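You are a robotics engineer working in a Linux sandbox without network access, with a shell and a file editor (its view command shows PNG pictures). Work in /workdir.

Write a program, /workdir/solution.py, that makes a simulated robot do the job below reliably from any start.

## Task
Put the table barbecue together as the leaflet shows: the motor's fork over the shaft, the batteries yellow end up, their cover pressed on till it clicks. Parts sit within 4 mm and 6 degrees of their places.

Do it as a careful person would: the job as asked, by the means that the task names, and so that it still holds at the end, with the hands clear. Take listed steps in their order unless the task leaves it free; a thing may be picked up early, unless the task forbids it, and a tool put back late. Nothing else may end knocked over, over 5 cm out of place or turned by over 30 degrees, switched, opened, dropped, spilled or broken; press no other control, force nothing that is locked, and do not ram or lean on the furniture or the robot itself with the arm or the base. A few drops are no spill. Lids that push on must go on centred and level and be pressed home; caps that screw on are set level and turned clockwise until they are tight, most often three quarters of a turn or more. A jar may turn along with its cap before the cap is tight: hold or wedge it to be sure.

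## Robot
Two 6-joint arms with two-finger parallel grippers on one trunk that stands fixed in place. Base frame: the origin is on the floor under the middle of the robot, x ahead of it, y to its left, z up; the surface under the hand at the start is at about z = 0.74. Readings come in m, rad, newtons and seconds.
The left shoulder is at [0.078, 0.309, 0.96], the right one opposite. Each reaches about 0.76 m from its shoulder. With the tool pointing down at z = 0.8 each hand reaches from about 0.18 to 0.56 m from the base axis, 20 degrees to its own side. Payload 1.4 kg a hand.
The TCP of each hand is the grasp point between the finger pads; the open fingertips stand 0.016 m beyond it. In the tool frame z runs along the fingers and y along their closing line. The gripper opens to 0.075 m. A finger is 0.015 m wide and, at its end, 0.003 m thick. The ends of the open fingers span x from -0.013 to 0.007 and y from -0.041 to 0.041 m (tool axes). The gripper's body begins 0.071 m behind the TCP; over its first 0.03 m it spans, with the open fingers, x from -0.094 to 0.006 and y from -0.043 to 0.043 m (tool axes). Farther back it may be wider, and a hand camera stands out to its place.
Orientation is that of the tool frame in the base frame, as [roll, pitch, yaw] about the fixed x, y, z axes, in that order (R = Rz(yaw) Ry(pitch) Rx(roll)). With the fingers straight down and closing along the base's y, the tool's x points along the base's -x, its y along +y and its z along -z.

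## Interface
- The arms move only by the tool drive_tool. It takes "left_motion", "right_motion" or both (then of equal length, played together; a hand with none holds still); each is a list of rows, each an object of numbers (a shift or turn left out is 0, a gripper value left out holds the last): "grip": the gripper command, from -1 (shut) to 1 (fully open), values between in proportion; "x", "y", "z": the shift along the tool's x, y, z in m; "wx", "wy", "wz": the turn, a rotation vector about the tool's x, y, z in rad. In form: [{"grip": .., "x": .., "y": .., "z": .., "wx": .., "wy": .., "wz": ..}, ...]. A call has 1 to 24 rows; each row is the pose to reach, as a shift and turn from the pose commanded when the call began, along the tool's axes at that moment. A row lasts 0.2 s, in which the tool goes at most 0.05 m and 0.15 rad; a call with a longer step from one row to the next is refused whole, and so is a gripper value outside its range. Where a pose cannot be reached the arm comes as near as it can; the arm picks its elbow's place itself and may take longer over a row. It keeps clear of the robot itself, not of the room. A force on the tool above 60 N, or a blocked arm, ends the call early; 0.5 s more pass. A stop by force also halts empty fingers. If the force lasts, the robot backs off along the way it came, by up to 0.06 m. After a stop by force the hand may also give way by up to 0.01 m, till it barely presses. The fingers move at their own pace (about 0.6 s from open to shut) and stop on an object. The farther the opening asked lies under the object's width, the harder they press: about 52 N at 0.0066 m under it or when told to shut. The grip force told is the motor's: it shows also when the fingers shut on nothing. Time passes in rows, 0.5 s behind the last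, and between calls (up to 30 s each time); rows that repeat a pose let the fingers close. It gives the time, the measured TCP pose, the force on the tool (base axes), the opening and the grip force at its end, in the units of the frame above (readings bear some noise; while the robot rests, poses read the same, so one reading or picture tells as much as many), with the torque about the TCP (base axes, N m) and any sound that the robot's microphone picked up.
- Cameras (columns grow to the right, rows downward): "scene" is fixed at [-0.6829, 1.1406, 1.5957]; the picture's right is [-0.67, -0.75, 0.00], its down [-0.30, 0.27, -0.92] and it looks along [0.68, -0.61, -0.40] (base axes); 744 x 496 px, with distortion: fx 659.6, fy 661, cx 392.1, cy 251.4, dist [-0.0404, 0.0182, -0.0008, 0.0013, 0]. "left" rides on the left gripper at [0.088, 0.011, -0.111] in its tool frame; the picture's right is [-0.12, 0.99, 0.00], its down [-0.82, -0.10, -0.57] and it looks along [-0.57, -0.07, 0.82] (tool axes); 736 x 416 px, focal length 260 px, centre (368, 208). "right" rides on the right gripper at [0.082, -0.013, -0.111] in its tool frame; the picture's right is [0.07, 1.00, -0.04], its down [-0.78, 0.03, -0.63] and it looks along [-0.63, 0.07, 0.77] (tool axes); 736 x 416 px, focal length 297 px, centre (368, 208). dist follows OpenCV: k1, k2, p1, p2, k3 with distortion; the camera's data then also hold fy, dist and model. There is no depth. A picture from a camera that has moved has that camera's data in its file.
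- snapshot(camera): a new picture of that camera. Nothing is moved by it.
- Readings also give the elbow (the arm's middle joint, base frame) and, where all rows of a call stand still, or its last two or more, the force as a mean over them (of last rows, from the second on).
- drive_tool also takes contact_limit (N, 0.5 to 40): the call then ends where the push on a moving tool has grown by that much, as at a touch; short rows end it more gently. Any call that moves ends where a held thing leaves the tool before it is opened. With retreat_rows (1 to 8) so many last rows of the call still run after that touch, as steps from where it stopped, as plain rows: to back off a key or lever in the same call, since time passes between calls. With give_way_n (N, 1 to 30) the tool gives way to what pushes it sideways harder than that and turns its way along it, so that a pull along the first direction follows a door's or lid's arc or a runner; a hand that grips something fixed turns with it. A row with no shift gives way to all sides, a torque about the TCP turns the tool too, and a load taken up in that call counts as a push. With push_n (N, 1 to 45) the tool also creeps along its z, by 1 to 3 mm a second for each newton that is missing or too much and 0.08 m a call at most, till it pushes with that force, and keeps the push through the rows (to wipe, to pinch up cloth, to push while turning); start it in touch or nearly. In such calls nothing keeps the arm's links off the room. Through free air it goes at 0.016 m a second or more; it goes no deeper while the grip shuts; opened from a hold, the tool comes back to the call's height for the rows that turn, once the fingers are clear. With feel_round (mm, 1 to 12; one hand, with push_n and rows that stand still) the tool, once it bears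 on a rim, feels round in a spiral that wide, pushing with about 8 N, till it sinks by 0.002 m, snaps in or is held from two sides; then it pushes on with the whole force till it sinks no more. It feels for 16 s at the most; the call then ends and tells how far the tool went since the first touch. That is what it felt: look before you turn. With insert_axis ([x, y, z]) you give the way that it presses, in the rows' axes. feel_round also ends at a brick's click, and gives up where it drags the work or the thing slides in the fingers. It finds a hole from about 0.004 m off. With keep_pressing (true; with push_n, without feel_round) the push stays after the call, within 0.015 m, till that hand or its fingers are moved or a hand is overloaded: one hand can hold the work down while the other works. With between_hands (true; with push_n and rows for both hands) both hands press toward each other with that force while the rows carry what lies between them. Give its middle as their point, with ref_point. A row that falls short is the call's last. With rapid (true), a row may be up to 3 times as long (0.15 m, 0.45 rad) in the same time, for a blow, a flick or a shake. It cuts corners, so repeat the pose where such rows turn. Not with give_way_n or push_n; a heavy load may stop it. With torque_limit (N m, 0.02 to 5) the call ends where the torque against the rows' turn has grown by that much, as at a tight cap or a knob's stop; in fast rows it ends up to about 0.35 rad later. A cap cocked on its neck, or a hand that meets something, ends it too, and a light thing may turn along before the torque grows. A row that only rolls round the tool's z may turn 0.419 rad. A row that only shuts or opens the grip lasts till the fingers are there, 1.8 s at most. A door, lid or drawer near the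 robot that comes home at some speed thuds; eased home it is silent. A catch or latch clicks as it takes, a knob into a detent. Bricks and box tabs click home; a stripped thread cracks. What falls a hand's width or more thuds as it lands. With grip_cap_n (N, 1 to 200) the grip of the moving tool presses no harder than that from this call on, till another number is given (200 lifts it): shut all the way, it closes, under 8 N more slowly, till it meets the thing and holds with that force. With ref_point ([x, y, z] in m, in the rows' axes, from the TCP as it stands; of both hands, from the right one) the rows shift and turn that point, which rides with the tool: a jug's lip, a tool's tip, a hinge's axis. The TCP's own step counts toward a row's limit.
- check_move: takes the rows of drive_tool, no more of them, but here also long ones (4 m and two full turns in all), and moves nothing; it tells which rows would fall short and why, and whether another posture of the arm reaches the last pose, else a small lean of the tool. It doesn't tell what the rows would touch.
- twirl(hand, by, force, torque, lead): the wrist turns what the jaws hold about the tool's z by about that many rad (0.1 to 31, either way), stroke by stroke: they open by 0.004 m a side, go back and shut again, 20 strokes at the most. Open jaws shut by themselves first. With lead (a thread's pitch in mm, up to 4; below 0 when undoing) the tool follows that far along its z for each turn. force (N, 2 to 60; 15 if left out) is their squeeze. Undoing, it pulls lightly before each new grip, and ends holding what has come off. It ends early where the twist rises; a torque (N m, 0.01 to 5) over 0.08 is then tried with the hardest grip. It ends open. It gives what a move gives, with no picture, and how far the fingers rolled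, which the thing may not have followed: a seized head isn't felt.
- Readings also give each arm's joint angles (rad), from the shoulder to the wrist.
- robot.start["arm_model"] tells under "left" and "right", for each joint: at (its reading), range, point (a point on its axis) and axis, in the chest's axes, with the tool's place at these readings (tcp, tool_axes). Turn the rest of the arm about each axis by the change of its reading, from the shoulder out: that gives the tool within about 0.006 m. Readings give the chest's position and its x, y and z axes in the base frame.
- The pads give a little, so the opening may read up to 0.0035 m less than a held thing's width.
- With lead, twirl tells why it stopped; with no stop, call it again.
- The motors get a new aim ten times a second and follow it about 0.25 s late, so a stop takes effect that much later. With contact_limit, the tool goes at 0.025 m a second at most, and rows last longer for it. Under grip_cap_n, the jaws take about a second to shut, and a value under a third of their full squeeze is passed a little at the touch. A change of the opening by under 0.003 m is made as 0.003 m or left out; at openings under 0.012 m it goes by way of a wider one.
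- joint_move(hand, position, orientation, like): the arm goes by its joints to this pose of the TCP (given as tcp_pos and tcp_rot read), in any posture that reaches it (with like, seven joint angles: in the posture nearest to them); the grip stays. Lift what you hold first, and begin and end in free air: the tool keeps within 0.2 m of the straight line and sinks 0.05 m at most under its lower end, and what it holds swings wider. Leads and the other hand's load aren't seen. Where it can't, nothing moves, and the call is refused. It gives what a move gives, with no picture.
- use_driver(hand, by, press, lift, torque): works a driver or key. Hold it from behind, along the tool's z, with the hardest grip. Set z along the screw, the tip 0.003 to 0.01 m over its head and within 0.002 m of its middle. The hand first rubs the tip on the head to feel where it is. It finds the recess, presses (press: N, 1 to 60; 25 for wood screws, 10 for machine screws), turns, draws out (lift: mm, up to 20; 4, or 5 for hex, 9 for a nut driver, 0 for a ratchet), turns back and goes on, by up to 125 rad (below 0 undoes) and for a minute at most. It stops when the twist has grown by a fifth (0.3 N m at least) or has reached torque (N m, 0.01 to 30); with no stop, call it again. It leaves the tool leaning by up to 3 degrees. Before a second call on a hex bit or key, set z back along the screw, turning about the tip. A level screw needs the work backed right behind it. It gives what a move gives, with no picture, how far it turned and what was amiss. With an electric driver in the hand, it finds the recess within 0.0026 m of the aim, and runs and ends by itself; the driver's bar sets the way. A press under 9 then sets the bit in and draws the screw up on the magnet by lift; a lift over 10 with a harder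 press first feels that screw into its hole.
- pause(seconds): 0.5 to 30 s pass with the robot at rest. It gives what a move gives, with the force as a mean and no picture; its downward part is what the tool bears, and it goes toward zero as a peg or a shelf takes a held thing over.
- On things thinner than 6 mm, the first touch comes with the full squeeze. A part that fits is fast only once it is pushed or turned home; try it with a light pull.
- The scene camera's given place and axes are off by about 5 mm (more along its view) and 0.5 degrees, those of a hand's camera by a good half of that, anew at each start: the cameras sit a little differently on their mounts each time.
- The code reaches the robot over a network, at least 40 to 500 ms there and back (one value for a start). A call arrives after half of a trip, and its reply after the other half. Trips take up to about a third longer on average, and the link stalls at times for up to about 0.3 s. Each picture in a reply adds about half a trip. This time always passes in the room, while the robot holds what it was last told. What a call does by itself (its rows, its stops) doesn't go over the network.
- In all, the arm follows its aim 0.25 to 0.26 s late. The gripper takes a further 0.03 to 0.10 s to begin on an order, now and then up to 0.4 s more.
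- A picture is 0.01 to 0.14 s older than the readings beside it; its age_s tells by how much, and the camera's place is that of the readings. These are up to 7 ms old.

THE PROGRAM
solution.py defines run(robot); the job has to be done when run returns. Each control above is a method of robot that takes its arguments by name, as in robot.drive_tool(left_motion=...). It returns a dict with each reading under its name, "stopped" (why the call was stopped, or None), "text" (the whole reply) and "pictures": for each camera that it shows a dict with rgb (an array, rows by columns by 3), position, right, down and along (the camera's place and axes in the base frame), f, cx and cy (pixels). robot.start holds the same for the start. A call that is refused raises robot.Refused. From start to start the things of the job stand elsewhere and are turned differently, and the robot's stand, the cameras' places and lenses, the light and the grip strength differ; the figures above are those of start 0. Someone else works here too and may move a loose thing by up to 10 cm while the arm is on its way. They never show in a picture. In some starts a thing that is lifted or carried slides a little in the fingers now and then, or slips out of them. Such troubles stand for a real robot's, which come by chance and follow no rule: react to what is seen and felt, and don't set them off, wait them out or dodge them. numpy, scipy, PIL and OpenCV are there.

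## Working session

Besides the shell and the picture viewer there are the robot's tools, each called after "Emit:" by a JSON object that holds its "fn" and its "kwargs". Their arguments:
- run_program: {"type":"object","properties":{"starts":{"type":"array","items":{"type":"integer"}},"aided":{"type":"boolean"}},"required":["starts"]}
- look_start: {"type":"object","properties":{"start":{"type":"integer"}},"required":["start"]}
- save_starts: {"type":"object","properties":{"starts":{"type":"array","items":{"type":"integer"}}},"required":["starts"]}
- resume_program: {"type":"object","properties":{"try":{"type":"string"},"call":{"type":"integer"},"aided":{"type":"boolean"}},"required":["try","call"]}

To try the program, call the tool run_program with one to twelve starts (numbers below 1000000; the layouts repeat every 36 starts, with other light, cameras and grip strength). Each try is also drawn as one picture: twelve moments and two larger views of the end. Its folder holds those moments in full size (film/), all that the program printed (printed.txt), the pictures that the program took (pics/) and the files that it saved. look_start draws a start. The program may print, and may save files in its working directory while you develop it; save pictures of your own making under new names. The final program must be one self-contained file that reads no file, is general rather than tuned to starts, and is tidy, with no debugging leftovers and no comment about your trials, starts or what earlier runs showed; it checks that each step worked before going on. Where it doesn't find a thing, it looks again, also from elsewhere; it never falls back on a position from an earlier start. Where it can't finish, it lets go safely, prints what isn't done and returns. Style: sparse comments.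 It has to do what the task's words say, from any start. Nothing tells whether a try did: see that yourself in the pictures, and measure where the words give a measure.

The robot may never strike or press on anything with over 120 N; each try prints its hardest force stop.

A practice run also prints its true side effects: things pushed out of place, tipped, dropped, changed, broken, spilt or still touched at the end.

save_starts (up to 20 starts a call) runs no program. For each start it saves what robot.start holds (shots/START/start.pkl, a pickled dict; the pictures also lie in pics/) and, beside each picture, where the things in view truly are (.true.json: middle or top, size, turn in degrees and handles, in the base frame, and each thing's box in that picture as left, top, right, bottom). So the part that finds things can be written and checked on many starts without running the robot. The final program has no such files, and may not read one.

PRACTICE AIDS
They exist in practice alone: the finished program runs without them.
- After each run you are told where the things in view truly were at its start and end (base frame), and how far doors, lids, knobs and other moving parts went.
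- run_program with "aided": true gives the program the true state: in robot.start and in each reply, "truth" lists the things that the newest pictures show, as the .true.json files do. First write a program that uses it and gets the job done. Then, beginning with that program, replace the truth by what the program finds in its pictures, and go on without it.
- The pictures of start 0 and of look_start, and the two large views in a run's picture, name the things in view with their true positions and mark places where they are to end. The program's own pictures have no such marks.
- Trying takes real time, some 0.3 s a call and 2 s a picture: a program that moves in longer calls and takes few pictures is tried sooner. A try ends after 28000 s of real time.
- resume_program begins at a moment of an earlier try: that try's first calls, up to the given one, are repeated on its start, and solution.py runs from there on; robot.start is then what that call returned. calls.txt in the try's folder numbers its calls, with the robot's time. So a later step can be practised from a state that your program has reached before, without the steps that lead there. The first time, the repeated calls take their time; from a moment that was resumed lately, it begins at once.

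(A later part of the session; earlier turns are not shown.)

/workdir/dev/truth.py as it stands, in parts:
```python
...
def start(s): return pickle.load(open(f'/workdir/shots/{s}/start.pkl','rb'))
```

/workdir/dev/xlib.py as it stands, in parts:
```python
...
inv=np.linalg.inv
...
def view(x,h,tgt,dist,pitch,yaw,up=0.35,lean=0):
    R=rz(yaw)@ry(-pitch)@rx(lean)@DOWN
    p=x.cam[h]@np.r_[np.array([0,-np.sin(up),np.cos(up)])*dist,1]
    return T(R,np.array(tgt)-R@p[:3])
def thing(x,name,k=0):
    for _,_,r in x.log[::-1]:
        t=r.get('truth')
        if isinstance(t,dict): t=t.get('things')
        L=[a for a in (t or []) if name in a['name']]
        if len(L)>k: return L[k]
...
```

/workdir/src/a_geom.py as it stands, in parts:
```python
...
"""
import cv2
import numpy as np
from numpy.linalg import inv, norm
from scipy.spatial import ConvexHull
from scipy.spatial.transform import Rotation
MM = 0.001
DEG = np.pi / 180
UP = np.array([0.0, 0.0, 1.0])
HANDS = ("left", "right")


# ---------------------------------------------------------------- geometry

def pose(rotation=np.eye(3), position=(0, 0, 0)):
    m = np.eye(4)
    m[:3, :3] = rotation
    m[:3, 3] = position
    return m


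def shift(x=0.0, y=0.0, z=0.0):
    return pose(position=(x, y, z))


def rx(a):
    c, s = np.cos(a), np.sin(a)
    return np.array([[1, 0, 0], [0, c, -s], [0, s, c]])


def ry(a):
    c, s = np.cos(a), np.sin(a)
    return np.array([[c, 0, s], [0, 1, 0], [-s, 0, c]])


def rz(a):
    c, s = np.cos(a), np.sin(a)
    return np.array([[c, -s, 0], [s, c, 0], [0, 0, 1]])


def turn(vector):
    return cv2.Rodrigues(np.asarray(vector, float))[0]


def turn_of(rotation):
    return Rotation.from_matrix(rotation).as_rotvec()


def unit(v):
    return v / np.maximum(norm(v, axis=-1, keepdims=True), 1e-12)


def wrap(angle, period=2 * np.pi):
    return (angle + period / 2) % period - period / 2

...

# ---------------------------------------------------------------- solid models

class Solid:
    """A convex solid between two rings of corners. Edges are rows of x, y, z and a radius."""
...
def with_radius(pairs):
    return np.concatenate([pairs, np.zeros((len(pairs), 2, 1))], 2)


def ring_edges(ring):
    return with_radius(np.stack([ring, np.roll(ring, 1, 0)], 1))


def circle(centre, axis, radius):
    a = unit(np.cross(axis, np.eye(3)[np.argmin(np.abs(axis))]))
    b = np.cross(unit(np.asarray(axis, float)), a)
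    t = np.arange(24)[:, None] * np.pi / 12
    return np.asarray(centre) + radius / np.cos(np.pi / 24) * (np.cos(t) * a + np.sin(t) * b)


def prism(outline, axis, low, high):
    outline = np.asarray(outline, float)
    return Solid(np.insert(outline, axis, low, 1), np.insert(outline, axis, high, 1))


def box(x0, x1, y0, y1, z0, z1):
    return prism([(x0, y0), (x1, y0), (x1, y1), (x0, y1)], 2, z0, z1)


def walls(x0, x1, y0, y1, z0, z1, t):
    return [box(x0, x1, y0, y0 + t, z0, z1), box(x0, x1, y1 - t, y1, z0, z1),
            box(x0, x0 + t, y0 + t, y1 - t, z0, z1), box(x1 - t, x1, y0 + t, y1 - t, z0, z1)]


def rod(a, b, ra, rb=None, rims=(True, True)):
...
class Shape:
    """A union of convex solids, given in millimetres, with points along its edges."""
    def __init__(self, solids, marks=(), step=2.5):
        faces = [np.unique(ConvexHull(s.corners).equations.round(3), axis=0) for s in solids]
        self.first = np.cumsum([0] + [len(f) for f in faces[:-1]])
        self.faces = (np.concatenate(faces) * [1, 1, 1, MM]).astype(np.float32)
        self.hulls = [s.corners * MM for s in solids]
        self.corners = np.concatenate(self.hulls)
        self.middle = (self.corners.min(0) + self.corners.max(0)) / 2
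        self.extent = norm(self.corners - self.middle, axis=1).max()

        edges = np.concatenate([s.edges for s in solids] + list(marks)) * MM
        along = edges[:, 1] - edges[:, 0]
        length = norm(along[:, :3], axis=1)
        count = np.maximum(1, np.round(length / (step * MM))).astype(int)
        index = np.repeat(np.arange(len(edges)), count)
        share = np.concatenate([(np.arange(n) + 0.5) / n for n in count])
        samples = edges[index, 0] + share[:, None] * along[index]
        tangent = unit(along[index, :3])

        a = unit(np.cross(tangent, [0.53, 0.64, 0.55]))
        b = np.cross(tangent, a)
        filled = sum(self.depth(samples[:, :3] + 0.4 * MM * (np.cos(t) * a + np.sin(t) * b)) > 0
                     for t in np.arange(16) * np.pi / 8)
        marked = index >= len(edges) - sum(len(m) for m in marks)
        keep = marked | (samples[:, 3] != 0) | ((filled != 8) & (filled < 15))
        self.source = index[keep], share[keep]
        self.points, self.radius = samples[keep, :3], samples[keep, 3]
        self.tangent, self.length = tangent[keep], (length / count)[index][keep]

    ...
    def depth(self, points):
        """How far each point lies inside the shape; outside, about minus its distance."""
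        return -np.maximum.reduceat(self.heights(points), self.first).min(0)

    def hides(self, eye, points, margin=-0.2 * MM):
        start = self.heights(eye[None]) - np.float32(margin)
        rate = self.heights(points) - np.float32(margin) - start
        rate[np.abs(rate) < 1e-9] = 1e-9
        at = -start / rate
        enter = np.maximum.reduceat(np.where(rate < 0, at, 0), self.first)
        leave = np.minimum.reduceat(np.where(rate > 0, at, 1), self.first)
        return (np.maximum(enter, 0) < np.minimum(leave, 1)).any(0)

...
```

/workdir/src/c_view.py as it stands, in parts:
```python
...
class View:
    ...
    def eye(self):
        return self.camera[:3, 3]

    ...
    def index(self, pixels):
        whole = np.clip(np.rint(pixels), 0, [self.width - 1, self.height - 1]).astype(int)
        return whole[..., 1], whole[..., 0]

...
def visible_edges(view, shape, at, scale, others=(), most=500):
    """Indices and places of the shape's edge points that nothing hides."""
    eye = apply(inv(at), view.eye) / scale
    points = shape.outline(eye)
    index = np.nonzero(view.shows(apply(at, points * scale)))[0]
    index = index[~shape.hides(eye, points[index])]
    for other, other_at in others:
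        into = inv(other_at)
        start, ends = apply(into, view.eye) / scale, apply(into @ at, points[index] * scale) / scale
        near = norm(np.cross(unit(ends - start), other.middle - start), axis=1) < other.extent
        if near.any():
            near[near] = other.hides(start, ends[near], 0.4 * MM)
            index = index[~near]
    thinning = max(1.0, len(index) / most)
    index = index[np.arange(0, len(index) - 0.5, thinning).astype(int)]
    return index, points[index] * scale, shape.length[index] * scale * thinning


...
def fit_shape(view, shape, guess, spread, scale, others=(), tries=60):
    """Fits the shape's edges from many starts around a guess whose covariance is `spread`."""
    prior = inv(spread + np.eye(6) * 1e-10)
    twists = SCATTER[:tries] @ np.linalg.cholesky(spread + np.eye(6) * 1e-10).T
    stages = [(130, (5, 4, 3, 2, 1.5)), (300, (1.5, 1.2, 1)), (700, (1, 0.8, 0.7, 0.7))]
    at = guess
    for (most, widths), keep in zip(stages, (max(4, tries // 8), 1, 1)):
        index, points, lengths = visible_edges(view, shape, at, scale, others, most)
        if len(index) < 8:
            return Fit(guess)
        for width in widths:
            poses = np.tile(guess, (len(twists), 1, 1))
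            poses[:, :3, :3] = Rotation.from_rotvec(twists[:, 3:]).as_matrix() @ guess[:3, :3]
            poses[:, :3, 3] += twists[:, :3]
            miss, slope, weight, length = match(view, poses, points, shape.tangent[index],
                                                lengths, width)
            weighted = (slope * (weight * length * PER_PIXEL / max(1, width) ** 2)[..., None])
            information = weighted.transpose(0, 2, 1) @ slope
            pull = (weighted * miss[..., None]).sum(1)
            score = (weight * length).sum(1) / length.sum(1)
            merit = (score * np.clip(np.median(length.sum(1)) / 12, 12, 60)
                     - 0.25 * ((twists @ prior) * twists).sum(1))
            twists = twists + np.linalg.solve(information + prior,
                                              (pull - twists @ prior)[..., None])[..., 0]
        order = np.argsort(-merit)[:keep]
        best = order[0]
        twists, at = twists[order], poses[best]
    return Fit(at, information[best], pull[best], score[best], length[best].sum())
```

View /workdir/view/a.png

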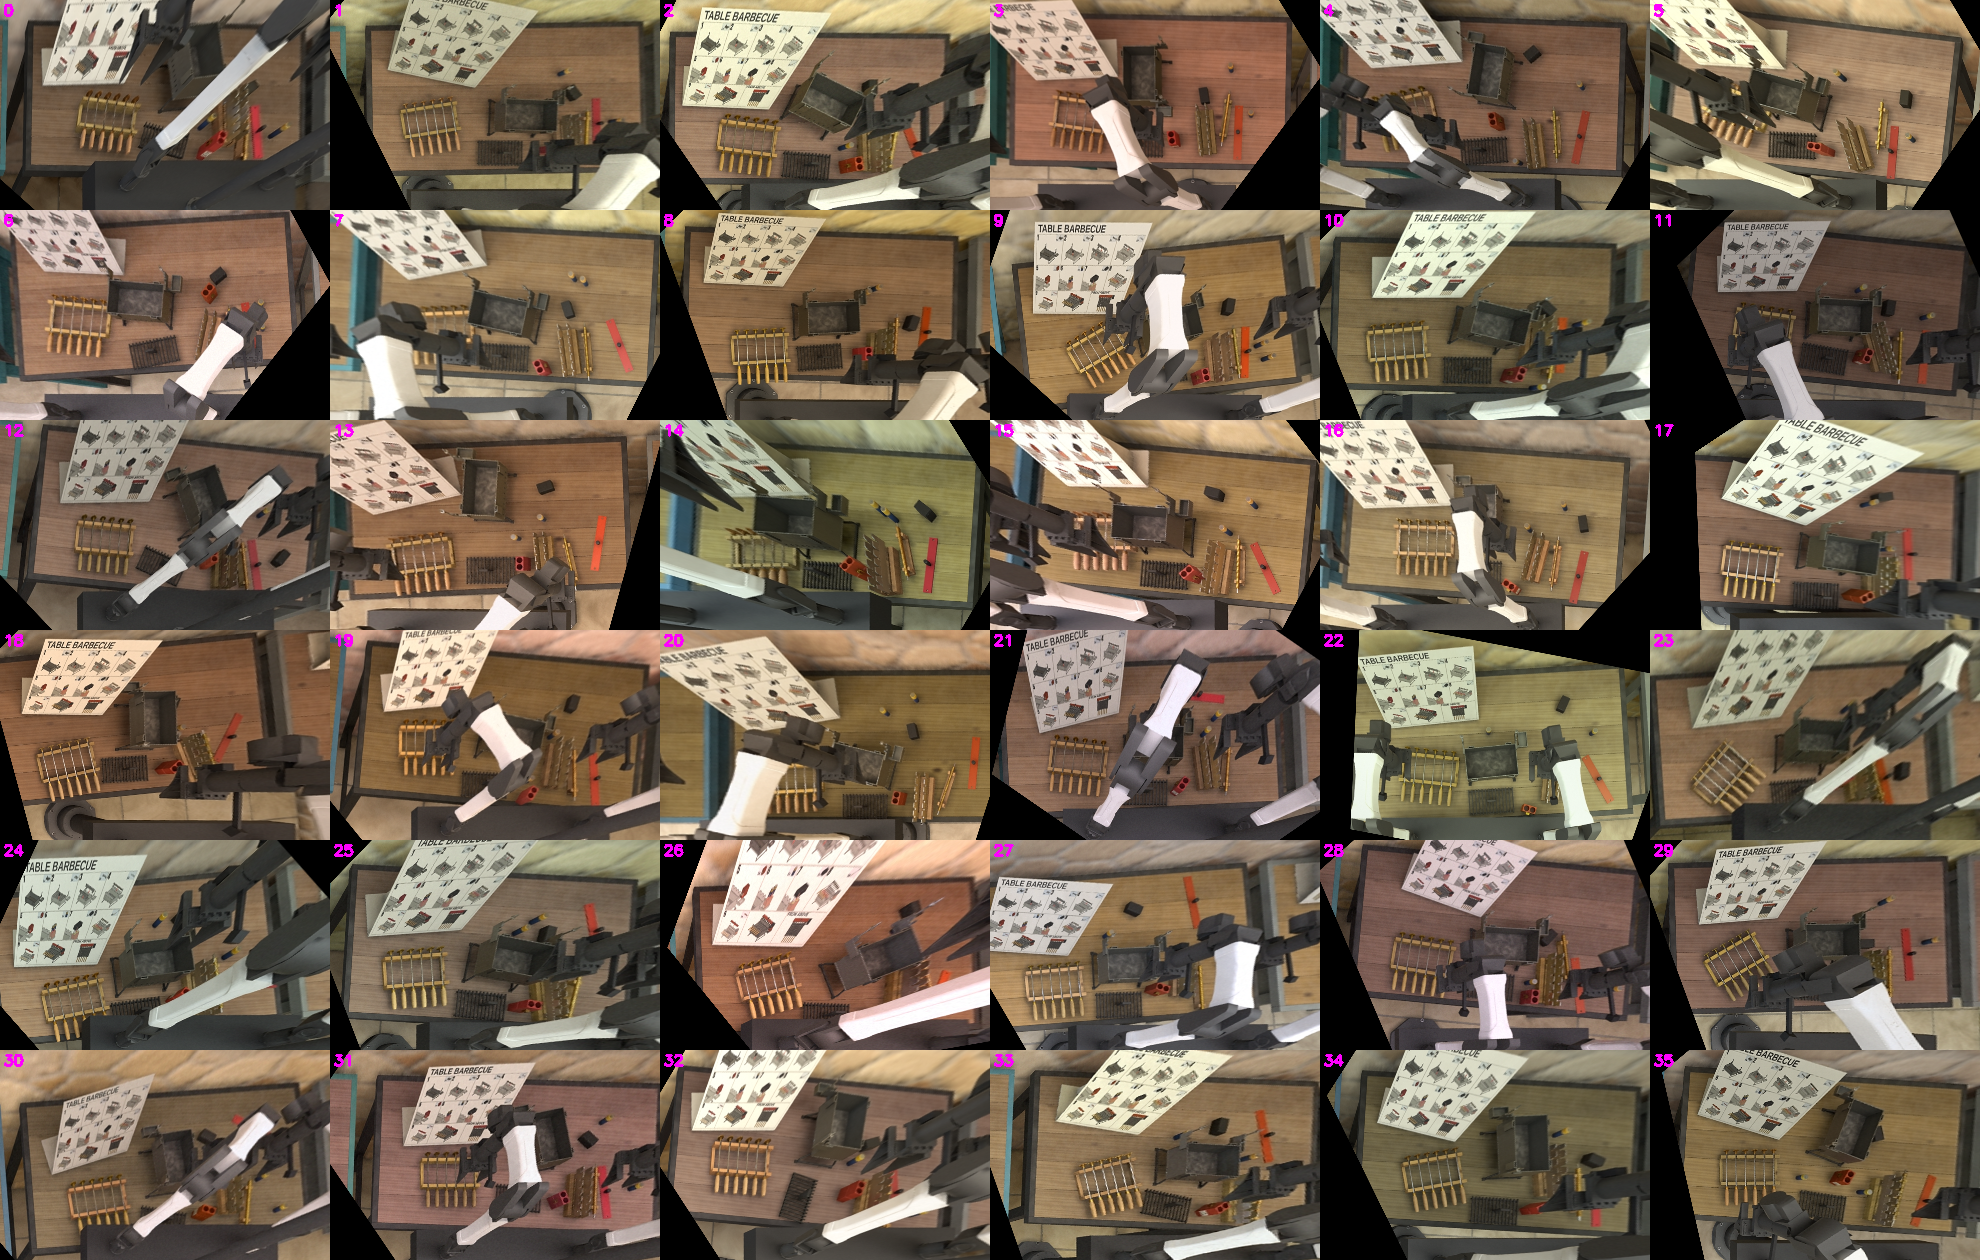

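```bash
cd /workdir/dev && python kin.py | tail -22; mkdir -p old && cp ../src/*.py old/
```

```text
off bt br sag [0.75 0.58 0.59 0.28 0.25 0.15] [0.61 0.62 1.06 0.23 0.25 0.14]
off bt br gain [0.71 0.71 0.52 0.32 0.33 0.17] [0.61 0.64 1.07 0.24 0.3  0.14]
off bt br len [0.82 1.19 0.73 0.38 0.19 0.17] [0.91 1.06 1.13 0.32 0.3  0.17]
off bt br tt tr sag [0.35 0.45 0.5  0.11 0.12 0.14] [0.41 0.62 1.1  0.11 0.15 0.11]
     off [  9.8   0.3   1.5  39.7 -31.7  -6.7]
     bt [10.6  0.5 -2.9]
     br [  2.2 -12.3]
     tt [-0.2 -0.2 -0.3]
     tr [-6.   0.4]
     sag [ 0.8  1.  12.3 26.5]
off bt br tt tr gain [0.43 0.48 0.46 0.09 0.12 0.12] [0.43 0.59 1.18 0.13 0.21 0.11]
off bt br tt tr back [0.75 0.43 0.43 0.17 0.23 0.15] [0.61 0.66 1.03 0.21 0.22 0.13]
off bt br tt tr sag gain len [0.37 0.52 0.36 0.08 0.1  0.12] [0.37 0.6  1.13 0.1  0.16 0.1 ]
     off [ 10.2   9.   -6.4  37.9 -30.8  -6.8]
     bt [10.7  0.5 -1.6]
     br [  1.2 -11.7]
     tt [-0.2 -0.2 -0.1]
     tr [-5.9  0.6]
     sag [-1.7  3.7 11.1  4.2]
     gain [ 1.  20.9  2.1  1.6 -7.7  0.1]
     len [-1.5  2.9]
off bt br tt tr sag sin [0.32 0.49 0.31 0.07 0.12 0.12] [0.36 0.57 1.15 0.11 0.16 0.1 ]
```

```bash
cd /workdir && python - <<'E'
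s=open('src/a_geom.py').read()
a=s.index('def pose('); b=s.index('# ---------------------------------------------------------------- solid models')
new='''def pose(rotation=np.eye(3), position=(0, 0, 0)):
    count = np.broadcast_shapes(np.shape(rotation)[:-2], np.shape(position)[:-1])
    m = np.zeros(count + (4, 4))
    m[..., :3, :3], m[..., :3, 3], m[..., 3, 3] = rotation, position, 1
    return m


def shift(x=0.0, y=0.0, z=0.0):
    return pose(position=np.stack(np.broadcast_arrays(x, y, z), -1))


def about(axis, angle):
    i, j = (axis + 1) % 3, (axis + 2) % 3
    m = np.zeros(np.shape(angle) + (3, 3))
    m[..., axis, axis] = 1
    m[..., i, i] = m[..., j, j] = np.cos(angle)
    m[..., j, i] = np.sin(angle)
    m[..., i, j] = -m[..., j, i]
    return m


rx, ry, rz = (partial(about, axis) for axis in range(3))


def turn(vector):
    matrix = Rotation.from_rotvec(np.reshape(vector, (-1, 3))).as_matrix()
    return matrix.reshape(np.shape(vector) + (3,))


def turn_of(rotation):
    return Rotation.from_matrix(rotation.reshape(-1, 3, 3)).as_rotvec().reshape(rotation.shape[:-1])


def unit(v):
    return v / np.maximum(norm(v, axis=-1, keepdims=True), 1e-12)


def wrap(angle, period=2 * np.pi):
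    return (angle + period / 2) % period - period / 2


def yaw_of(m):
    return np.arctan2(m[..., 1, 0], m[..., 0, 0])


def apply(m, points):
    """The points moved by a pose, or by each of many poses."""
    origin = m[:3, 3] if m.ndim == 2 else m[..., None, :3, 3]
    return np.asarray(points) @ m[..., :3, :3].mT + origin


def nudged(m, twist):
    """The pose shifted by twist[:3] and turned about its own origin by twist[3:]."""
    return pose(turn(twist[..., 3:]) @ m[..., :3, :3], m[..., :3, 3] + twist[..., :3])


def twist_between(a, b):
    return np.concatenate([b[..., :3, 3] - a[..., :3, 3],
                           turn_of(b[..., :3, :3] @ a[..., :3, :3].mT)], -1)


def lever(arm):
    """Maps a twist about one point to the twist about a point that lies `arm` from it."""
    m = np.eye(6)
    m[:3, 3:] = np.cross(arm, np.eye(3))
    return m


def both(rotation):
    return np.kron(np.eye(2), rotation)


def sigmas(x, y, z, roll, pitch, yaw):
    return np.array([x * MM, y * MM, z * MM, roll * DEG, pitch * DEG, yaw * DEG])


def combinations(*values):
    return [grid.ravel() for grid in np.meshgrid(*values, indexing="ij")]


'''
s=s[:a]+new+s[b:]
s=s.replace('import cv2\n','from functools import partial\n\nimport cv2\n').replace('from scipy.spatial import ConvexHull','from scipy.linalg import block_diag\nfrom scipy.spatial import ConvexHull')
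s=s.replace('''        self.middle = (self.corners.min(0) + self.corners.max(0)) / 2
''','''        self.low, self.high = self.corners.min(0), self.corners.max(0)
        self.middle = (self.low + self.high) / 2
''').replace('''        self.source = index[keep], share[keep]
''','''        self.source = index[keep], share[keep]  # build: drop
''').replace('''    def hides(self''','''    def distance(self, points, within):
        """About how far each point is from the shape; only roughly where that is over `within`."""
        far = norm(points - points.clip(self.low, self.high), axis=-1)
        near = far < within
        if near.any():
            far[near] = np.maximum(-self.depth(points[near]), np.where(far[near] > 0, far[near], -1))
        return far

    def hides(self''')
s=s.replace('''HANDS = ("left", "right")
''','''HANDS = ("left", "right")


class Trouble(Exception):
    """A step has not worked."""
''')
open('src/a_geom.py','w').write(s)
s=open('src/c_view.py').read()
s=s.replace("start, ends = apply(into, view.eye) / scale, apply(into @ at, points[index] * scale) / scale","start, ends = apply(into, view.eye), apply(into @ at, points[index] * scale)")
s=s.replace('''            poses = np.tile(guess, (len(twists), 1, 1))
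            poses[:, :3, :3] = Rotation.from_rotvec(twists[:, 3:]).as_matrix() @ guess[:3, :3]
            poses[:, :3, 3] += twists[:, :3]
''','''            poses = nudged(guess, twists)
''')
open('src/c_view.py','w').write(s)
E
cat > src/b_parts.py <<'E'
from a_geom import *  # build: drop


# ---------------------------------------------------------------- the kit, at its nominal size

SIDES = (1, -1)
NOTCHES = (np.arange(6) - 2.5) * 38.5


def trough_solids():
    solids = walls(-120.6, 120.6, -72.3, 72.3, 45.4, 109.2, 2.8)
    solids += [box(-117.8, 117.8, -69.5, 69.5, 45.4, 47.7)]
    for sx in SIDES:
        for sy in SIDES:
            solids += [box(sx * 72.4, sx * 101.4, sy * 77.4, sy * 80.3, 79.5, 109.2),
                       box(sx * 72.4, sx * 75.4, sy * 72.3, sy * 77.4, 79.5, 109.2),
                       box(sx * 98.4, sx * 101.4, sy * 72.3, sy * 77.4, 79.5, 109.2),
                       rod((sx * 112.7, sy * 52.7, 45.4), (sx * 112.7, sy * 82.6, 2), 3.7,
                           rims=(0, 0)),
                       box(sx * 105.9, sx * 119.5, sy * 72.9, sy * 86.6, 0, 1)]
        ends = sx * 120.6, sx * 126.5
        pin = sx * 123.4, 113.8
        solids += [rod((sx * 112.7, -78.6, 3), (sx * 112.7, 78.6, 3), 3, rims=(0, 0)),
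                   box(*ends, 48.3, 121.3, 88.2, 106.9),
                   prism([(85.1, 106.9), (92.6, 106.9), (92.6, 114.2), (90, 119), (85.1, 119)],
                         0, *ends),
                   prism([(121.3, 106.9), (100.6, 106.9), (100.6, 114.2), (103.2, 119),
                          (121.3, 119)], 0, *ends),
                   rod((*pin, 119), (*pin, 159), 2.7, rims=(0, 0)),
                   rod((*pin, 148), (*pin, 150), 7.6),
                   rod((*pin, 159), (*pin, 165), 2.7, 1.2, rims=(0, 1))]
    solids += walls(139.1, 181.4, 60.9, 132, 67.9, 84.2, 2.9)
    return solids + [box(142, 178.5, 63.8, 129.1, 67.9, 71.3), box(120.6, 139.1, 59, 70, 61.6, 71.3)]


def grate_solids():
    return ([box(-16.6, 16.6, -3.4, 3.4, 9.8, 56)]
            + [box(-113.5, 113.5, s * 53.1, s * 58.7, 0, 6.5) for s in SIDES]
            + [box(x - 2.6, x + 2.6, -65.5, 65.5, 6.5, 9.8) for x in np.linspace(-111, 111, 14)])


def rest_solids():
    def flank(x, side):
        return [(x + side * 3.6, 19.6), (x + side * 3.6, 28.2), (x + side * 8, 35.9)]

    teeth = [flank(a, 1) + flank(b, -1)[::-1] for a, b in zip(NOTCHES, NOTCHES[1:])]
    teeth += [flank(s * NOTCHES[-1], s) + [(s * 120.2, 35.9), (s * 120.2, 19.6)] for s in SIDES]
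    return ([box(-120.2, 120.2, -1.8, 1.8, 0, 19.6)] + [prism(t, 1, -1.8, 1.8) for t in teeth]
            + [box(s * 76, s * 97.3, -1.8, 1.8, -25, 0) for s in SIDES])


def rest_rack_solids():
    return ([box(-105.7, 105.7, -43.4, 43.4, 0, 5.7), box(-105.7, 105.7, -18.6, 18.6, 5.7, 21.8)]
            + [box(-105.7, 105.7, s * 23.9, s * 43.4, 5.7, 21.8) for s in SIDES])


def turned(*sections):
    """Round sections along x, each as its two ends, their radii and which rims are sharp."""
    return [rod((a, 0, 0), (b, 0, 0), ra, rb, rims) for a, b, ra, rb, *rims in sections]


def shaft_solids():
    return turned((-137.7, -117, 2.5, 2.5, 1, 0), (-117, 117, 6.1, 6.1, 1, 1),
                  (117, 137.7, 2.5, 2.5, 0, 1))


def cradle_solids():
    solids = [box(-96.3, 96.3, -17.3, 17.3, 0, 4.6)]
    for s in SIDES:
        solids += [box(s * 74.2, s * 89.4, -17.3, 17.3, 4.6, 14.1)]
        solids += [box(s * 74.2, s * 89.4, t * 7.7, t * 17.3, 14.1, 21.9) for t in SIDES]
    return solids


def motor_solids():
    return ([box(-17.3, 17.3, -31.7, 31.7, 0, 64.5), box(-27.7, -17.3, -8.5, 8.5, 44, 45.9)]
            + [box(-27.7, -17.3, s * 4.8, s * 8.5, 32.4, 44) for s in SIDES])


def spit_solids():
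    return turned((-135.7, -120, 6.9, 8.6, 1, 0), (-120, -85, 8.6, 9, 0, 0),
                  (-85, -56.8, 9, 7.1, 0, 1), (-56.8, -43, 6.4, 6.4, 0, 1),
                  (-43, 116.5, 1.9, 1.9, 0, 0), (116.5, 130, 3.9, 3.9, 1, 0),
                  (130, 135.7, 12.3, 12.3, 1, 1))


def spit_rack_solids():
    return ([box(s * 57.6, s * 73.3, -144.4, 144.4, 0, 25.8) for s in SIDES]
            + [box(-57.6, 57.6, s * 125.7, s * 138.2, 0, 9.4) for s in SIDES])


def guard_solids():
    return [box(-133.7, 133.7, -20.2, 20.2, 0, 1.8), rod((0, 0, 1.8), (0, 0, 9.3), 5.2, rims=(1, 0)),
            rod((0, 0, 9.3), (0, 0, 22.5), 9.2)]


def leaflet_solids():
    return [prism([(0, 0), (148, 268), (150, 0)], 1, -210, 210)]


def rims(radius, *centres):
    return [ring_edges(circle(centre, UP, radius)) for centre in centres]


DOWN = np.diag([-1.0, 1.0, -1.0])
ALONG, ACROSS, AROUND = (0, 180), (90, -90), range(0, 360, 15)
PITCHES = (-30, -15, 0, 10, 20, 30, 40, 47, 54, 60)


class Holds:
    """Ways to grip a kind of part: the pads' middle, the tool's axes, the width and a cost."""

    def __init__(self, families):
        rows = [(*point, heading, pitch, width, cost) for point, headings, width, cost in families
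                for heading in headings for pitch in PITCHES]
        rows = np.reshape(rows, (-1, 7))
        self.points, self.widths = rows[:, :3] * MM, rows[:, 5] * MM
        self.axes = rz(rows[:, 3] * DEG) @ ry(-rows[:, 4] * DEG) @ DOWN
        self.costs = rows[:, 6] + (rows[:, 4] / 40) ** 2 - rows[:, 4].clip(None, 0) / 40


class Kind:
    """A kind of thing. `yaws` are the turns that leave it the same; `lift` and `entry` tell how
    deep it sits in its rack and in its seat, and `play` how far the jaws open past it."""

    def __init__(self, name, shape, yaws=ALONG, holds=(), lift=10, entry=0, play=14):
        self.name, self.shape, self.holds = name, shape, Holds(holds)
        self.turns = pose(rz(np.array(yaws) * DEG))
        self.lift, self.entry, self.play = lift * MM, entry * MM, play * MM


TROUGH = Kind("trough", Shape(trough_solids()), (0,), play=9, holds=(
    [((x, s * 70.9, 93), ALONG, 2.5, abs(x) / 150) for s in SIDES for x in (-45, 0, 45)]
    + [((s * 119.2, y, 93), ACROSS, 2.5, 0.4) for s in SIDES for y in (-30, 15)]))
GRATE = Kind("grate", Shape(grate_solids()), entry=62,
             holds=[((0, 0, 43), ALONG, 6.8, 0), ((0, 0, 43), ACROSS, 33.2, 1)])
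REST = Kind("spit rest", Shape(rest_solids()), lift=22, entry=25, play=8,
            holds=[((x, 0, 19), ALONG, 3.3, abs(x) / 60) for x in (-38.5, 0, 38.5)])
SHAFT = Kind("worm shaft", Shape(shaft_solids()), lift=14, entry=14, play=9,
             holds=[((x, 0, 1.5), ALONG, 13, abs(x) / 60) for x in (-45, 0, 45)])
MOTOR = Kind("motor", Shape(motor_solids(), rims(13, (0, 15.2, 64.5), (0, -15.2, 64.5)), 1.5),
             (0,), entry=14, holds=[((0, 0, 50), ALONG, 63.4, 0), ((0, 0, 58), ACROSS, 34.6, 0.4)])
BATTERY = Kind("battery", Shape([rod((0, 0, 0), (0, 0, 46.3), 12)], rims(12, (0, 0, 31.2)), 1.5),
               AROUND, entry=28, holds=[((0, 0, 39.5), AROUND, 24, 0)])
COVER = Kind("battery cover", Shape([box(-20.5, 20.5, -35, 35, 0, 27.6)], step=1.5), entry=28,
             holds=[((0, 0, 17), ACROSS, 41, 0)])
SPIT = Kind("spit", Shape(spit_solids()), (0,), lift=14, entry=17, play=6,
            holds=[((-5, 0, 0), ALONG, 3.8, 0), ((-80, 0, 0), ALONG, 18, 0.8)])
GUARD = Kind("cog guard", Shape(guard_solids(), rims(3.8, (123.3, 0, 1.8), (-123.3, 0, 1.8))),
             entry=16, holds=[((0, 0, 15.5), AROUND, 18.4, 0)])
REST_RACK = Kind("rack of the rests", Shape(rest_rack_solids()))
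CRADLE = Kind("cradle of the shaft", Shape(cradle_solids()))
SPIT_RACK = Kind("rack of the spits", Shape(spit_rack_solids()), (0,))
LEAFLET = Kind("leaflet", Shape(leaflet_solids(), step=6), (0,))

# What each rack holds, and where.
STOCK = {REST_RACK: [(REST, (0, s * 21.3, 31)) for s in SIDES],
         CRADLE: [(SHAFT, (0, 0, 21.1))],
         SPIT_RACK: [(SPIT, (-36.8, y, 23.1)) for y in (np.arange(6) - 2.5) * 46]}

# The leaflet's steps, with each part's seat in the trough's axes.
STEPS = ([(GRATE, (0, 0, 47.7))] + [(REST, (0, s * 74.85, 109.2)) for s in SIDES]
         + [(SHAFT, (0, 96.6, 109.4)), (MOTOR, (160.25, 96.45, 71.3))]
         + [(BATTERY, (160.25, 96.45 + s * 15.2, 108)) for s in SIDES]
         + [(COVER, (160.25, 96.45, 131))] + [(SPIT, (x, -36.3, 131)) for x in NOTCHES[::-1]]
         + [(GUARD, (0, 113.8, 150))])
E
cat > src/d_arm.py <<'E'
from b_parts import *  # build: drop
from c_view import *  # build: drop


# ---------------------------------------------------------------- what is known, and how well

class Belief:
    """One Kalman filter over the kit's size, the arms' faults and all poses."""

    def __init__(self):
        self.spread, self.members = np.zeros((0, 0)), []
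        self.scale = 1.0
        self.span = self.join(self, [0.025])

    def join(self, member, deviations):
        first = len(self.spread)
        self.spread = block_diag(self.spread, np.diag(np.square(deviations)))
        self.members.append(member)
        return slice(first, len(self.spread))

    def correct(self, change):
        self.scale *= 1 + change[0]

    def fade(self, span, share, deviations):
        """Keeps a share of what is known about some states and adds new doubt."""
        self.spread[span] *= share
        self.spread[:, span] *= share
        self.spread[span, span] += np.diag(np.square(deviations))

    def update(self, slope, noise, information, pull):
        shared = self.spread @ slope.T
        gain = shared @ inv(np.eye(6) + information @ (slope @ shared + noise))
        self.spread -= gain @ information @ shared.T
        self.spread = (self.spread + self.spread.T) / 2
        change = gain @ pull
        for member in self.members:
            member.correct(change[member.span])


class Frame:
    """An estimated pose, fixed to a parent frame or to the room."""

    def __init__(self, belief, parent, local, deviations):
        self.belief, self.parent, self.local = belief, parent, local
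        self.span = belief.join(self, deviations)

    @property
    def at(self):
        return self.local if self.parent is None else self.parent.at @ self.local

    def correct(self, change):
        self.local = nudged(self.local, change)

    def slope(self):
        """How the pose in the room follows from the filter's states."""
        slope, axes = np.zeros((6, len(self.belief.spread))), np.eye(3)
        if self.parent is not None:
            axes = self.parent.at[:3, :3]
            slope = lever(axes @ self.local[:3, 3]) @ self.parent.slope()
        slope[:, self.span] += both(axes)
        return slope

    def attach(self, parent, at, deviations):
        self.parent, self.local = parent, inv(parent.at) @ at
        self.belief.fade(self.span, 0, deviations)

    def loosen(self, deviations):
        self.belief.fade(self.span, 1, deviations)


class Thing(Frame):
    def __init__(self, kind, parent, local, deviations):
        super().__init__(parent.belief, parent, local, deviations)
        self.kind = kind

    @property
    def body(self):
        """The shape, and the map from its nominal axes into the room."""
        return self.kind.shape, self.at @ pose(np.eye(3) * self.belief.scale)


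# ---------------------------------------------------------------- the arms

LIMITS = np.array([[-2.5, -1.535, -1.33, -3.106, -1.535, -2.059],
                   [2.5, 2.059, 1.483, -0.035, 1.535, 2.059]])
SHOULDER, UPPER_ARM = np.array([0.02, 0, 0]), np.array([0, 0, 0.264])
FOREARM, WRIST = np.array([0.245, 0, 0.06]), np.array([0, 0, -0.074])
HAND = np.array([0.044, 0, 0.1663])
WIDEST = 0.075
PAD = 0.0075  # from the TCP to the middle of the pads' ends

# Joint offsets and gains, sag, the foot's shift and tilt, the tool's, and a rest that drifts.
DRIFT = sigmas(0.7, 0.7, 0.8, 0.15, 0.15, 0.15)
FAULTS = np.r_[0.02, 0.015, 0.02, 0.03, 0.03, 0.03, [0.005] * 6, 0.002, 0.003, 0.012, 0.012,
               0.007, 0.007, 0.004, 0.01, 0.01, 0.001, 0.001, 0.001, 0.005, 0.005, DRIFT]


def finger_sections():
    """Rings of corners along a finger, with its pad at y = 0."""
    rings = []
    for z, thick in ((15, 2.6), (-14.5, 6.3), (-52.6, 19.4), (-66, 19.4)):
        near, far = 6.3 + 0.067 * (15 - z), -7.3 - 0.667 * (15 - z)
        rings.append([(near, 0, z), (near, thick, z), (far, thick, z), (far, 0, z)])
    return np.array(rings)


def gripper_shape(width):
    body = box(-94, 8, -56, 56, -100, -63).corners
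    solids = [Solid(body[:4], body[4:], np.zeros((0, 2, 4)))]
    for side in SIDES:
        rings = (finger_sections() + [0, width / MM / 2, 0]) * [1, side, 1]
        tip = [(rings[0, 0], rings[0, 3]), (rings[0, 0], rings[0, 1])]
        for k, (a, b) in enumerate(zip(rings, rings[1:])):
            edges = ([(a[1], b[1]), (a[3], b[3])] + tip)[:4 - 2 * k]
            solids.append(Solid(a, b, with_radius(np.reshape(edges, (-1, 2, 3)))))
    return Shape(solids, step=1.5)


def finger_balls():
    rings, balls = finger_sections()[::-1], []
    for z in (14, 8, 2, -5, -13, -22, -32, -43, -55):
        near, far, thick = (np.interp(z, rings[:, 0, 2], values)
                            for values in (rings[:, 0, 0], rings[:, 2, 0], rings[:, 1, 1]))
        count = round((near - far) / (thick + 3))
        balls += [(x, thick / 2, z, thick / 2)
                  for x in np.linspace(far + thick / 2, near - thick / 2, max(count, 3))]
    return np.array(balls + [(-68, 9, -58, 10), (-86, 9, -64, 10)]) * MM


FINGER_BALLS = finger_balls()
HAND_BALLS = MM * np.array(
    [(x, y, -79, 18) for x in (-8, -32, -56, -80) for y in (-30, 0, 30)]
    + [(-44, 0, z, 35) for z in (-115, -155, -195)] + [(-85, 0, -112, 22)]
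    + [(x, 0, -121, 9) for x in (5, 28, 50, 72)])


def camera_pose(picture):
    u, _, v = np.linalg.svd(np.c_[picture["right"], picture["down"], picture["along"]])
    return pose(u @ v, picture["position"])


class Arm:
    """One arm. `reading` and `command` are in the robot's own terms, `at` is the true pose."""

    def __init__(self, robot, belief, side):
        self.robot, self.belief, self.side = robot, belief, side
        self.foot = np.array([0.06, 0.3 if side == "left" else -0.3, 0.96])
        self.faults = np.zeros(len(FAULTS))
        self.span = belief.join(self, FAULTS)
        self.angles = np.zeros(6)
        self.note(robot.start)
        self.command, self.in_step, self.held = self.reading, False, None
        picture = robot.start["pictures"].get(side) or robot.snapshot(camera=side)["pictures"][side]
        self.mount = inv(self.reading) @ camera_pose(picture)
        self.camera = Frame(belief, self, self.mount, sigmas(3, 3, 3.5, 0.3, 0.3, 0.3))

    # kinematics

    def joints_for(self, readings):
        """Joint angles for tool poses, and how much room is left to the nearest limit."""
        wrist = readings[..., :3, 3] - readings[..., :3, :3] @ HAND - self.foot
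        swing = np.arctan2(wrist[..., 1], wrist[..., 0])
        m = rz(-swing) @ readings[..., :3, :3] @ DOWN
        tip = np.arctan2(m[..., 0, 2], m[..., 2, 2])
        out = np.hypot(wrist[..., 0], wrist[..., 1]) - SHOULDER[0] - WRIST[2] * np.sin(tip)
        up = wrist[..., 2] - WRIST[2] * np.cos(tip)
        a, b, span = norm(UPPER_ARM), norm(FOREARM), np.hypot(out, up)
        bend = np.arccos(np.clip((span ** 2 - a * a - b * b) / (2 * a * b), -1, 1))
        lean = np.arctan2(out, up) - np.arctan2(b * np.sin(bend), a + b * np.cos(bend))
        elbow = bend - np.arctan2(FOREARM[0], FOREARM[2])
        angles = np.stack([swing, lean, elbow, tip - lean - elbow,
                           -np.arcsin(m[..., 1, 2].clip(-1, 1)),
                           np.arctan2(m[..., 1, 0], m[..., 1, 1])], -1)
        spare = np.minimum(angles - LIMITS[0], LIMITS[1] - angles).min(-1)
        return angles, np.minimum(spare, 7 * (a + b - span))

    def links(self, angles):
        """The places of shoulder, elbow and both wrist joints, the joints' axes and the tool."""
        swing, tips = rz(angles[..., 0]), np.cumsum(angles[..., 1:4], -1)
        frames = [swing] + [swing @ ry(tips[..., k]) for k in range(3)]
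        steps = [m @ link for m, link in zip(frames, (SHOULDER, UPPER_ARM, FOREARM, WRIST))]
        places = self.foot + np.cumsum(np.stack(steps, -2), -2)
        tool = frames[3] @ rx(angles[..., 4]) @ rz(angles[..., 5]) @ DOWN
        axes = np.stack([swing[..., 2]] + [swing[..., 1]] * 3 + [frames[3][..., 0], -tool[..., 2]], -2)
        return places, axes, pose(tool, places[..., 3, :] + tool @ HAND)

    def sensitivity(self, angles):
        """The twist of the tool for one unit of each fault."""
        places, axes, tool = self.links(angles)
        foot = np.broadcast_to(self.foot, places[..., :1, :].shape)
        pivots = np.concatenate([foot, places, places[..., 3:, :]], -2)
        tcp, own = tool[..., None, :3, 3], tool[..., :3, :3].mT
        room = np.broadcast_to(np.eye(3), own.shape)

        def turning(axis, pivot):
            return np.concatenate([np.cross(axis, tcp - pivot), axis], -1)

        def sliding(axis):
            return np.concatenate([axis, 0 * axis], -1)

        masses = np.concatenate([(places[..., :2, :] + places[..., 1:3, :]) / 2, places[..., 3:, :],
                                 apply(tool, [[-0.044, 0, -0.11]])], -2)
        weights = np.triu(np.tile([11.8, 8.8, 7.8, 6.9], (4, 1)))
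        moments = weights @ masses - weights.sum(1)[:, None] * places
        torques = (np.cross(UP, moments) * axes[..., 1:5, :]).sum(-1, keepdims=True)
        joints = turning(axes, pivots)
        return np.concatenate([joints, joints * angles[..., None], joints[..., 1:5, :] * torques,
                               sliding(room), turning(room[..., :2, :], foot),
                               sliding(own), turning(own[..., :2, :], tcp),
                               sliding(room), turning(room, tcp)], -2).mT

    def reading_for(self, tools):
        readings = tools
        for _ in range(3):
            readings = nudged(tools, -self.sensitivity(self.joints_for(readings)[0]) @ self.faults)
        return readings

    def solve(self, tools):
        return self.joints_for(self.reading_for(tools))

    def balls(self, angles, width):
        """Centres and radii of balls that fill the hand and the forearm, and the true tool pose."""
        places, axes, tool = self.links(angles)
        tool = nudged(tool, self.sensitivity(angles) @ self.faults)
        finger = FINGER_BALLS + [0, width / 2, 0, 0]
        hand = np.r_[finger, finger * [1, -1, 1, 1], HAND_BALLS,
                     [[*apply(self.mount, [y, 0, -0.013]), 0.017] for y in (-0.01, 0.01)]]
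        shares = np.linspace(0, 1, 6)[:, None]
        forearm = places[..., 1:2, :] * (1 - shares) + places[..., 2:3, :] * shares
        drive = places[..., 3:, :] + 0.07 * axes[..., 4:5, :]
        return (np.concatenate([apply(tool, hand[:, :3]), drive, forearm], -2),
                np.r_[hand[:, 3], [0.045] * 7], tool)

    # as a member of the filter

    @property
    def at(self):
        return nudged(self.reading, self.effects @ self.faults)

    def correct(self, change):
        self.faults = self.faults + change

    def slope(self):
        slope = np.zeros((6, len(self.belief.spread)))
        slope[:, self.span] = self.effects
        return slope

    def stand_at(self, reading):
        angles = self.joints_for(reading)[0]
        kept = np.exp(-norm(angles - self.angles) / 0.8)
        self.belief.fade(slice(self.span.stop - 6, self.span.stop), kept,
                         DRIFT * np.sqrt(1 - kept ** 2))
        self.faults[-6:] *= kept
        self.reading, self.angles, self.effects = reading, angles, self.sensitivity(angles)

    # motion

    def note(self, reply):
        self.reply = reply
        axes = Rotation.from_euler("xyz", reply[f"{self.side}_tcp_rot"]).as_matrix()
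        self.stand_at(pose(axes, reply[f"{self.side}_tcp_pos"]))
        self.width = reply[f"{self.side}_gripper_width"]
        self.force = np.array(reply[f"{self.side}_contact_force"])

    @property
    def lag(self):
        return self.reading[:3, 3] - self.command[:3, 3]

    def drive(self, readings, opening=None, **options):
        """Runs through poses, one a row, and tells whether nothing has stopped the arm."""
        for first in range(0, len(readings), 24):
            goals = np.asarray(readings[first:first + 24])
            rows = [dict(zip(("x", "y", "z", "wx", "wy", "wz"), row))
                    for row in twist_between(np.eye(4), inv(self.command) @ goals).tolist()]
            if opening is not None:
                rows[0]["grip"] = float(np.clip(2 * opening / WIDEST - 1, -1, 1))
            self.note(self.robot.drive_tool(**{f"{self.side}_motion": rows}, **options))
            if self.reply["stopped"] or "out of reach" in self.reply["text"]:
                self.command, self.in_step = self.reading, False
                return False
            self.command = goals[-1]
        return True

    def move(self, tool, step=0.012, **options):
        """Goes straight to a true pose, slowing down at the end."""
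        way = twist_between(self.command, self.reading_for(tool))
        count = int(max(norm(way[:3]) / step, norm(way[3:]) / 0.08)) + 1
        shares = np.r_[np.arange(1, count), count - 0.25, count] / count
        return self.drive(nudged(self.command, shares[:, None] * way), **options)

    def follow(self, path, **options):
        """Goes along a path of joint angles, starting and ending gently."""
        tools = self.links(path)[2]
        steps = twist_between(tools[:-1], tools[1:])
        pace = 0.6 if self.held else 0.85
        rows = np.maximum(norm(steps[:, :3], axis=1) / 0.05, norm(steps[:, 3:], axis=1) / 0.15)
        done = np.r_[0, np.cumsum(rows + 1e-6)]
        count = int(done[-1] / pace) + 4
        speeds = np.minimum(np.minimum(np.arange(count) + 1, count - np.arange(count)) / 3, 1)
        wanted = np.cumsum(speeds) / speeds.sum() * done[-1]
        angles = np.stack([np.interp(wanted, done, joint) for joint in path.T], -1)
        return self.drive(self.links(angles)[2], **options)

    def fall_in_step(self):
        """After a stop the commanded pose is not known exactly; a joint move sets it anew."""
        try:
            self.note(self.robot.joint_move(
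                hand=self.side, position=self.command[:3, 3].tolist(),
                orientation=Rotation.from_matrix(self.command[:3, :3]).as_euler("xyz").tolist(),
                like=self.reply[f"{self.side}_joint angles"]))
            self.in_step = True
        except self.robot.Refused:
            self.command = self.reading

    def jaws(self, opening):
        self.drive([self.command] * 2, opening)
E
```

```text
(no output)
```

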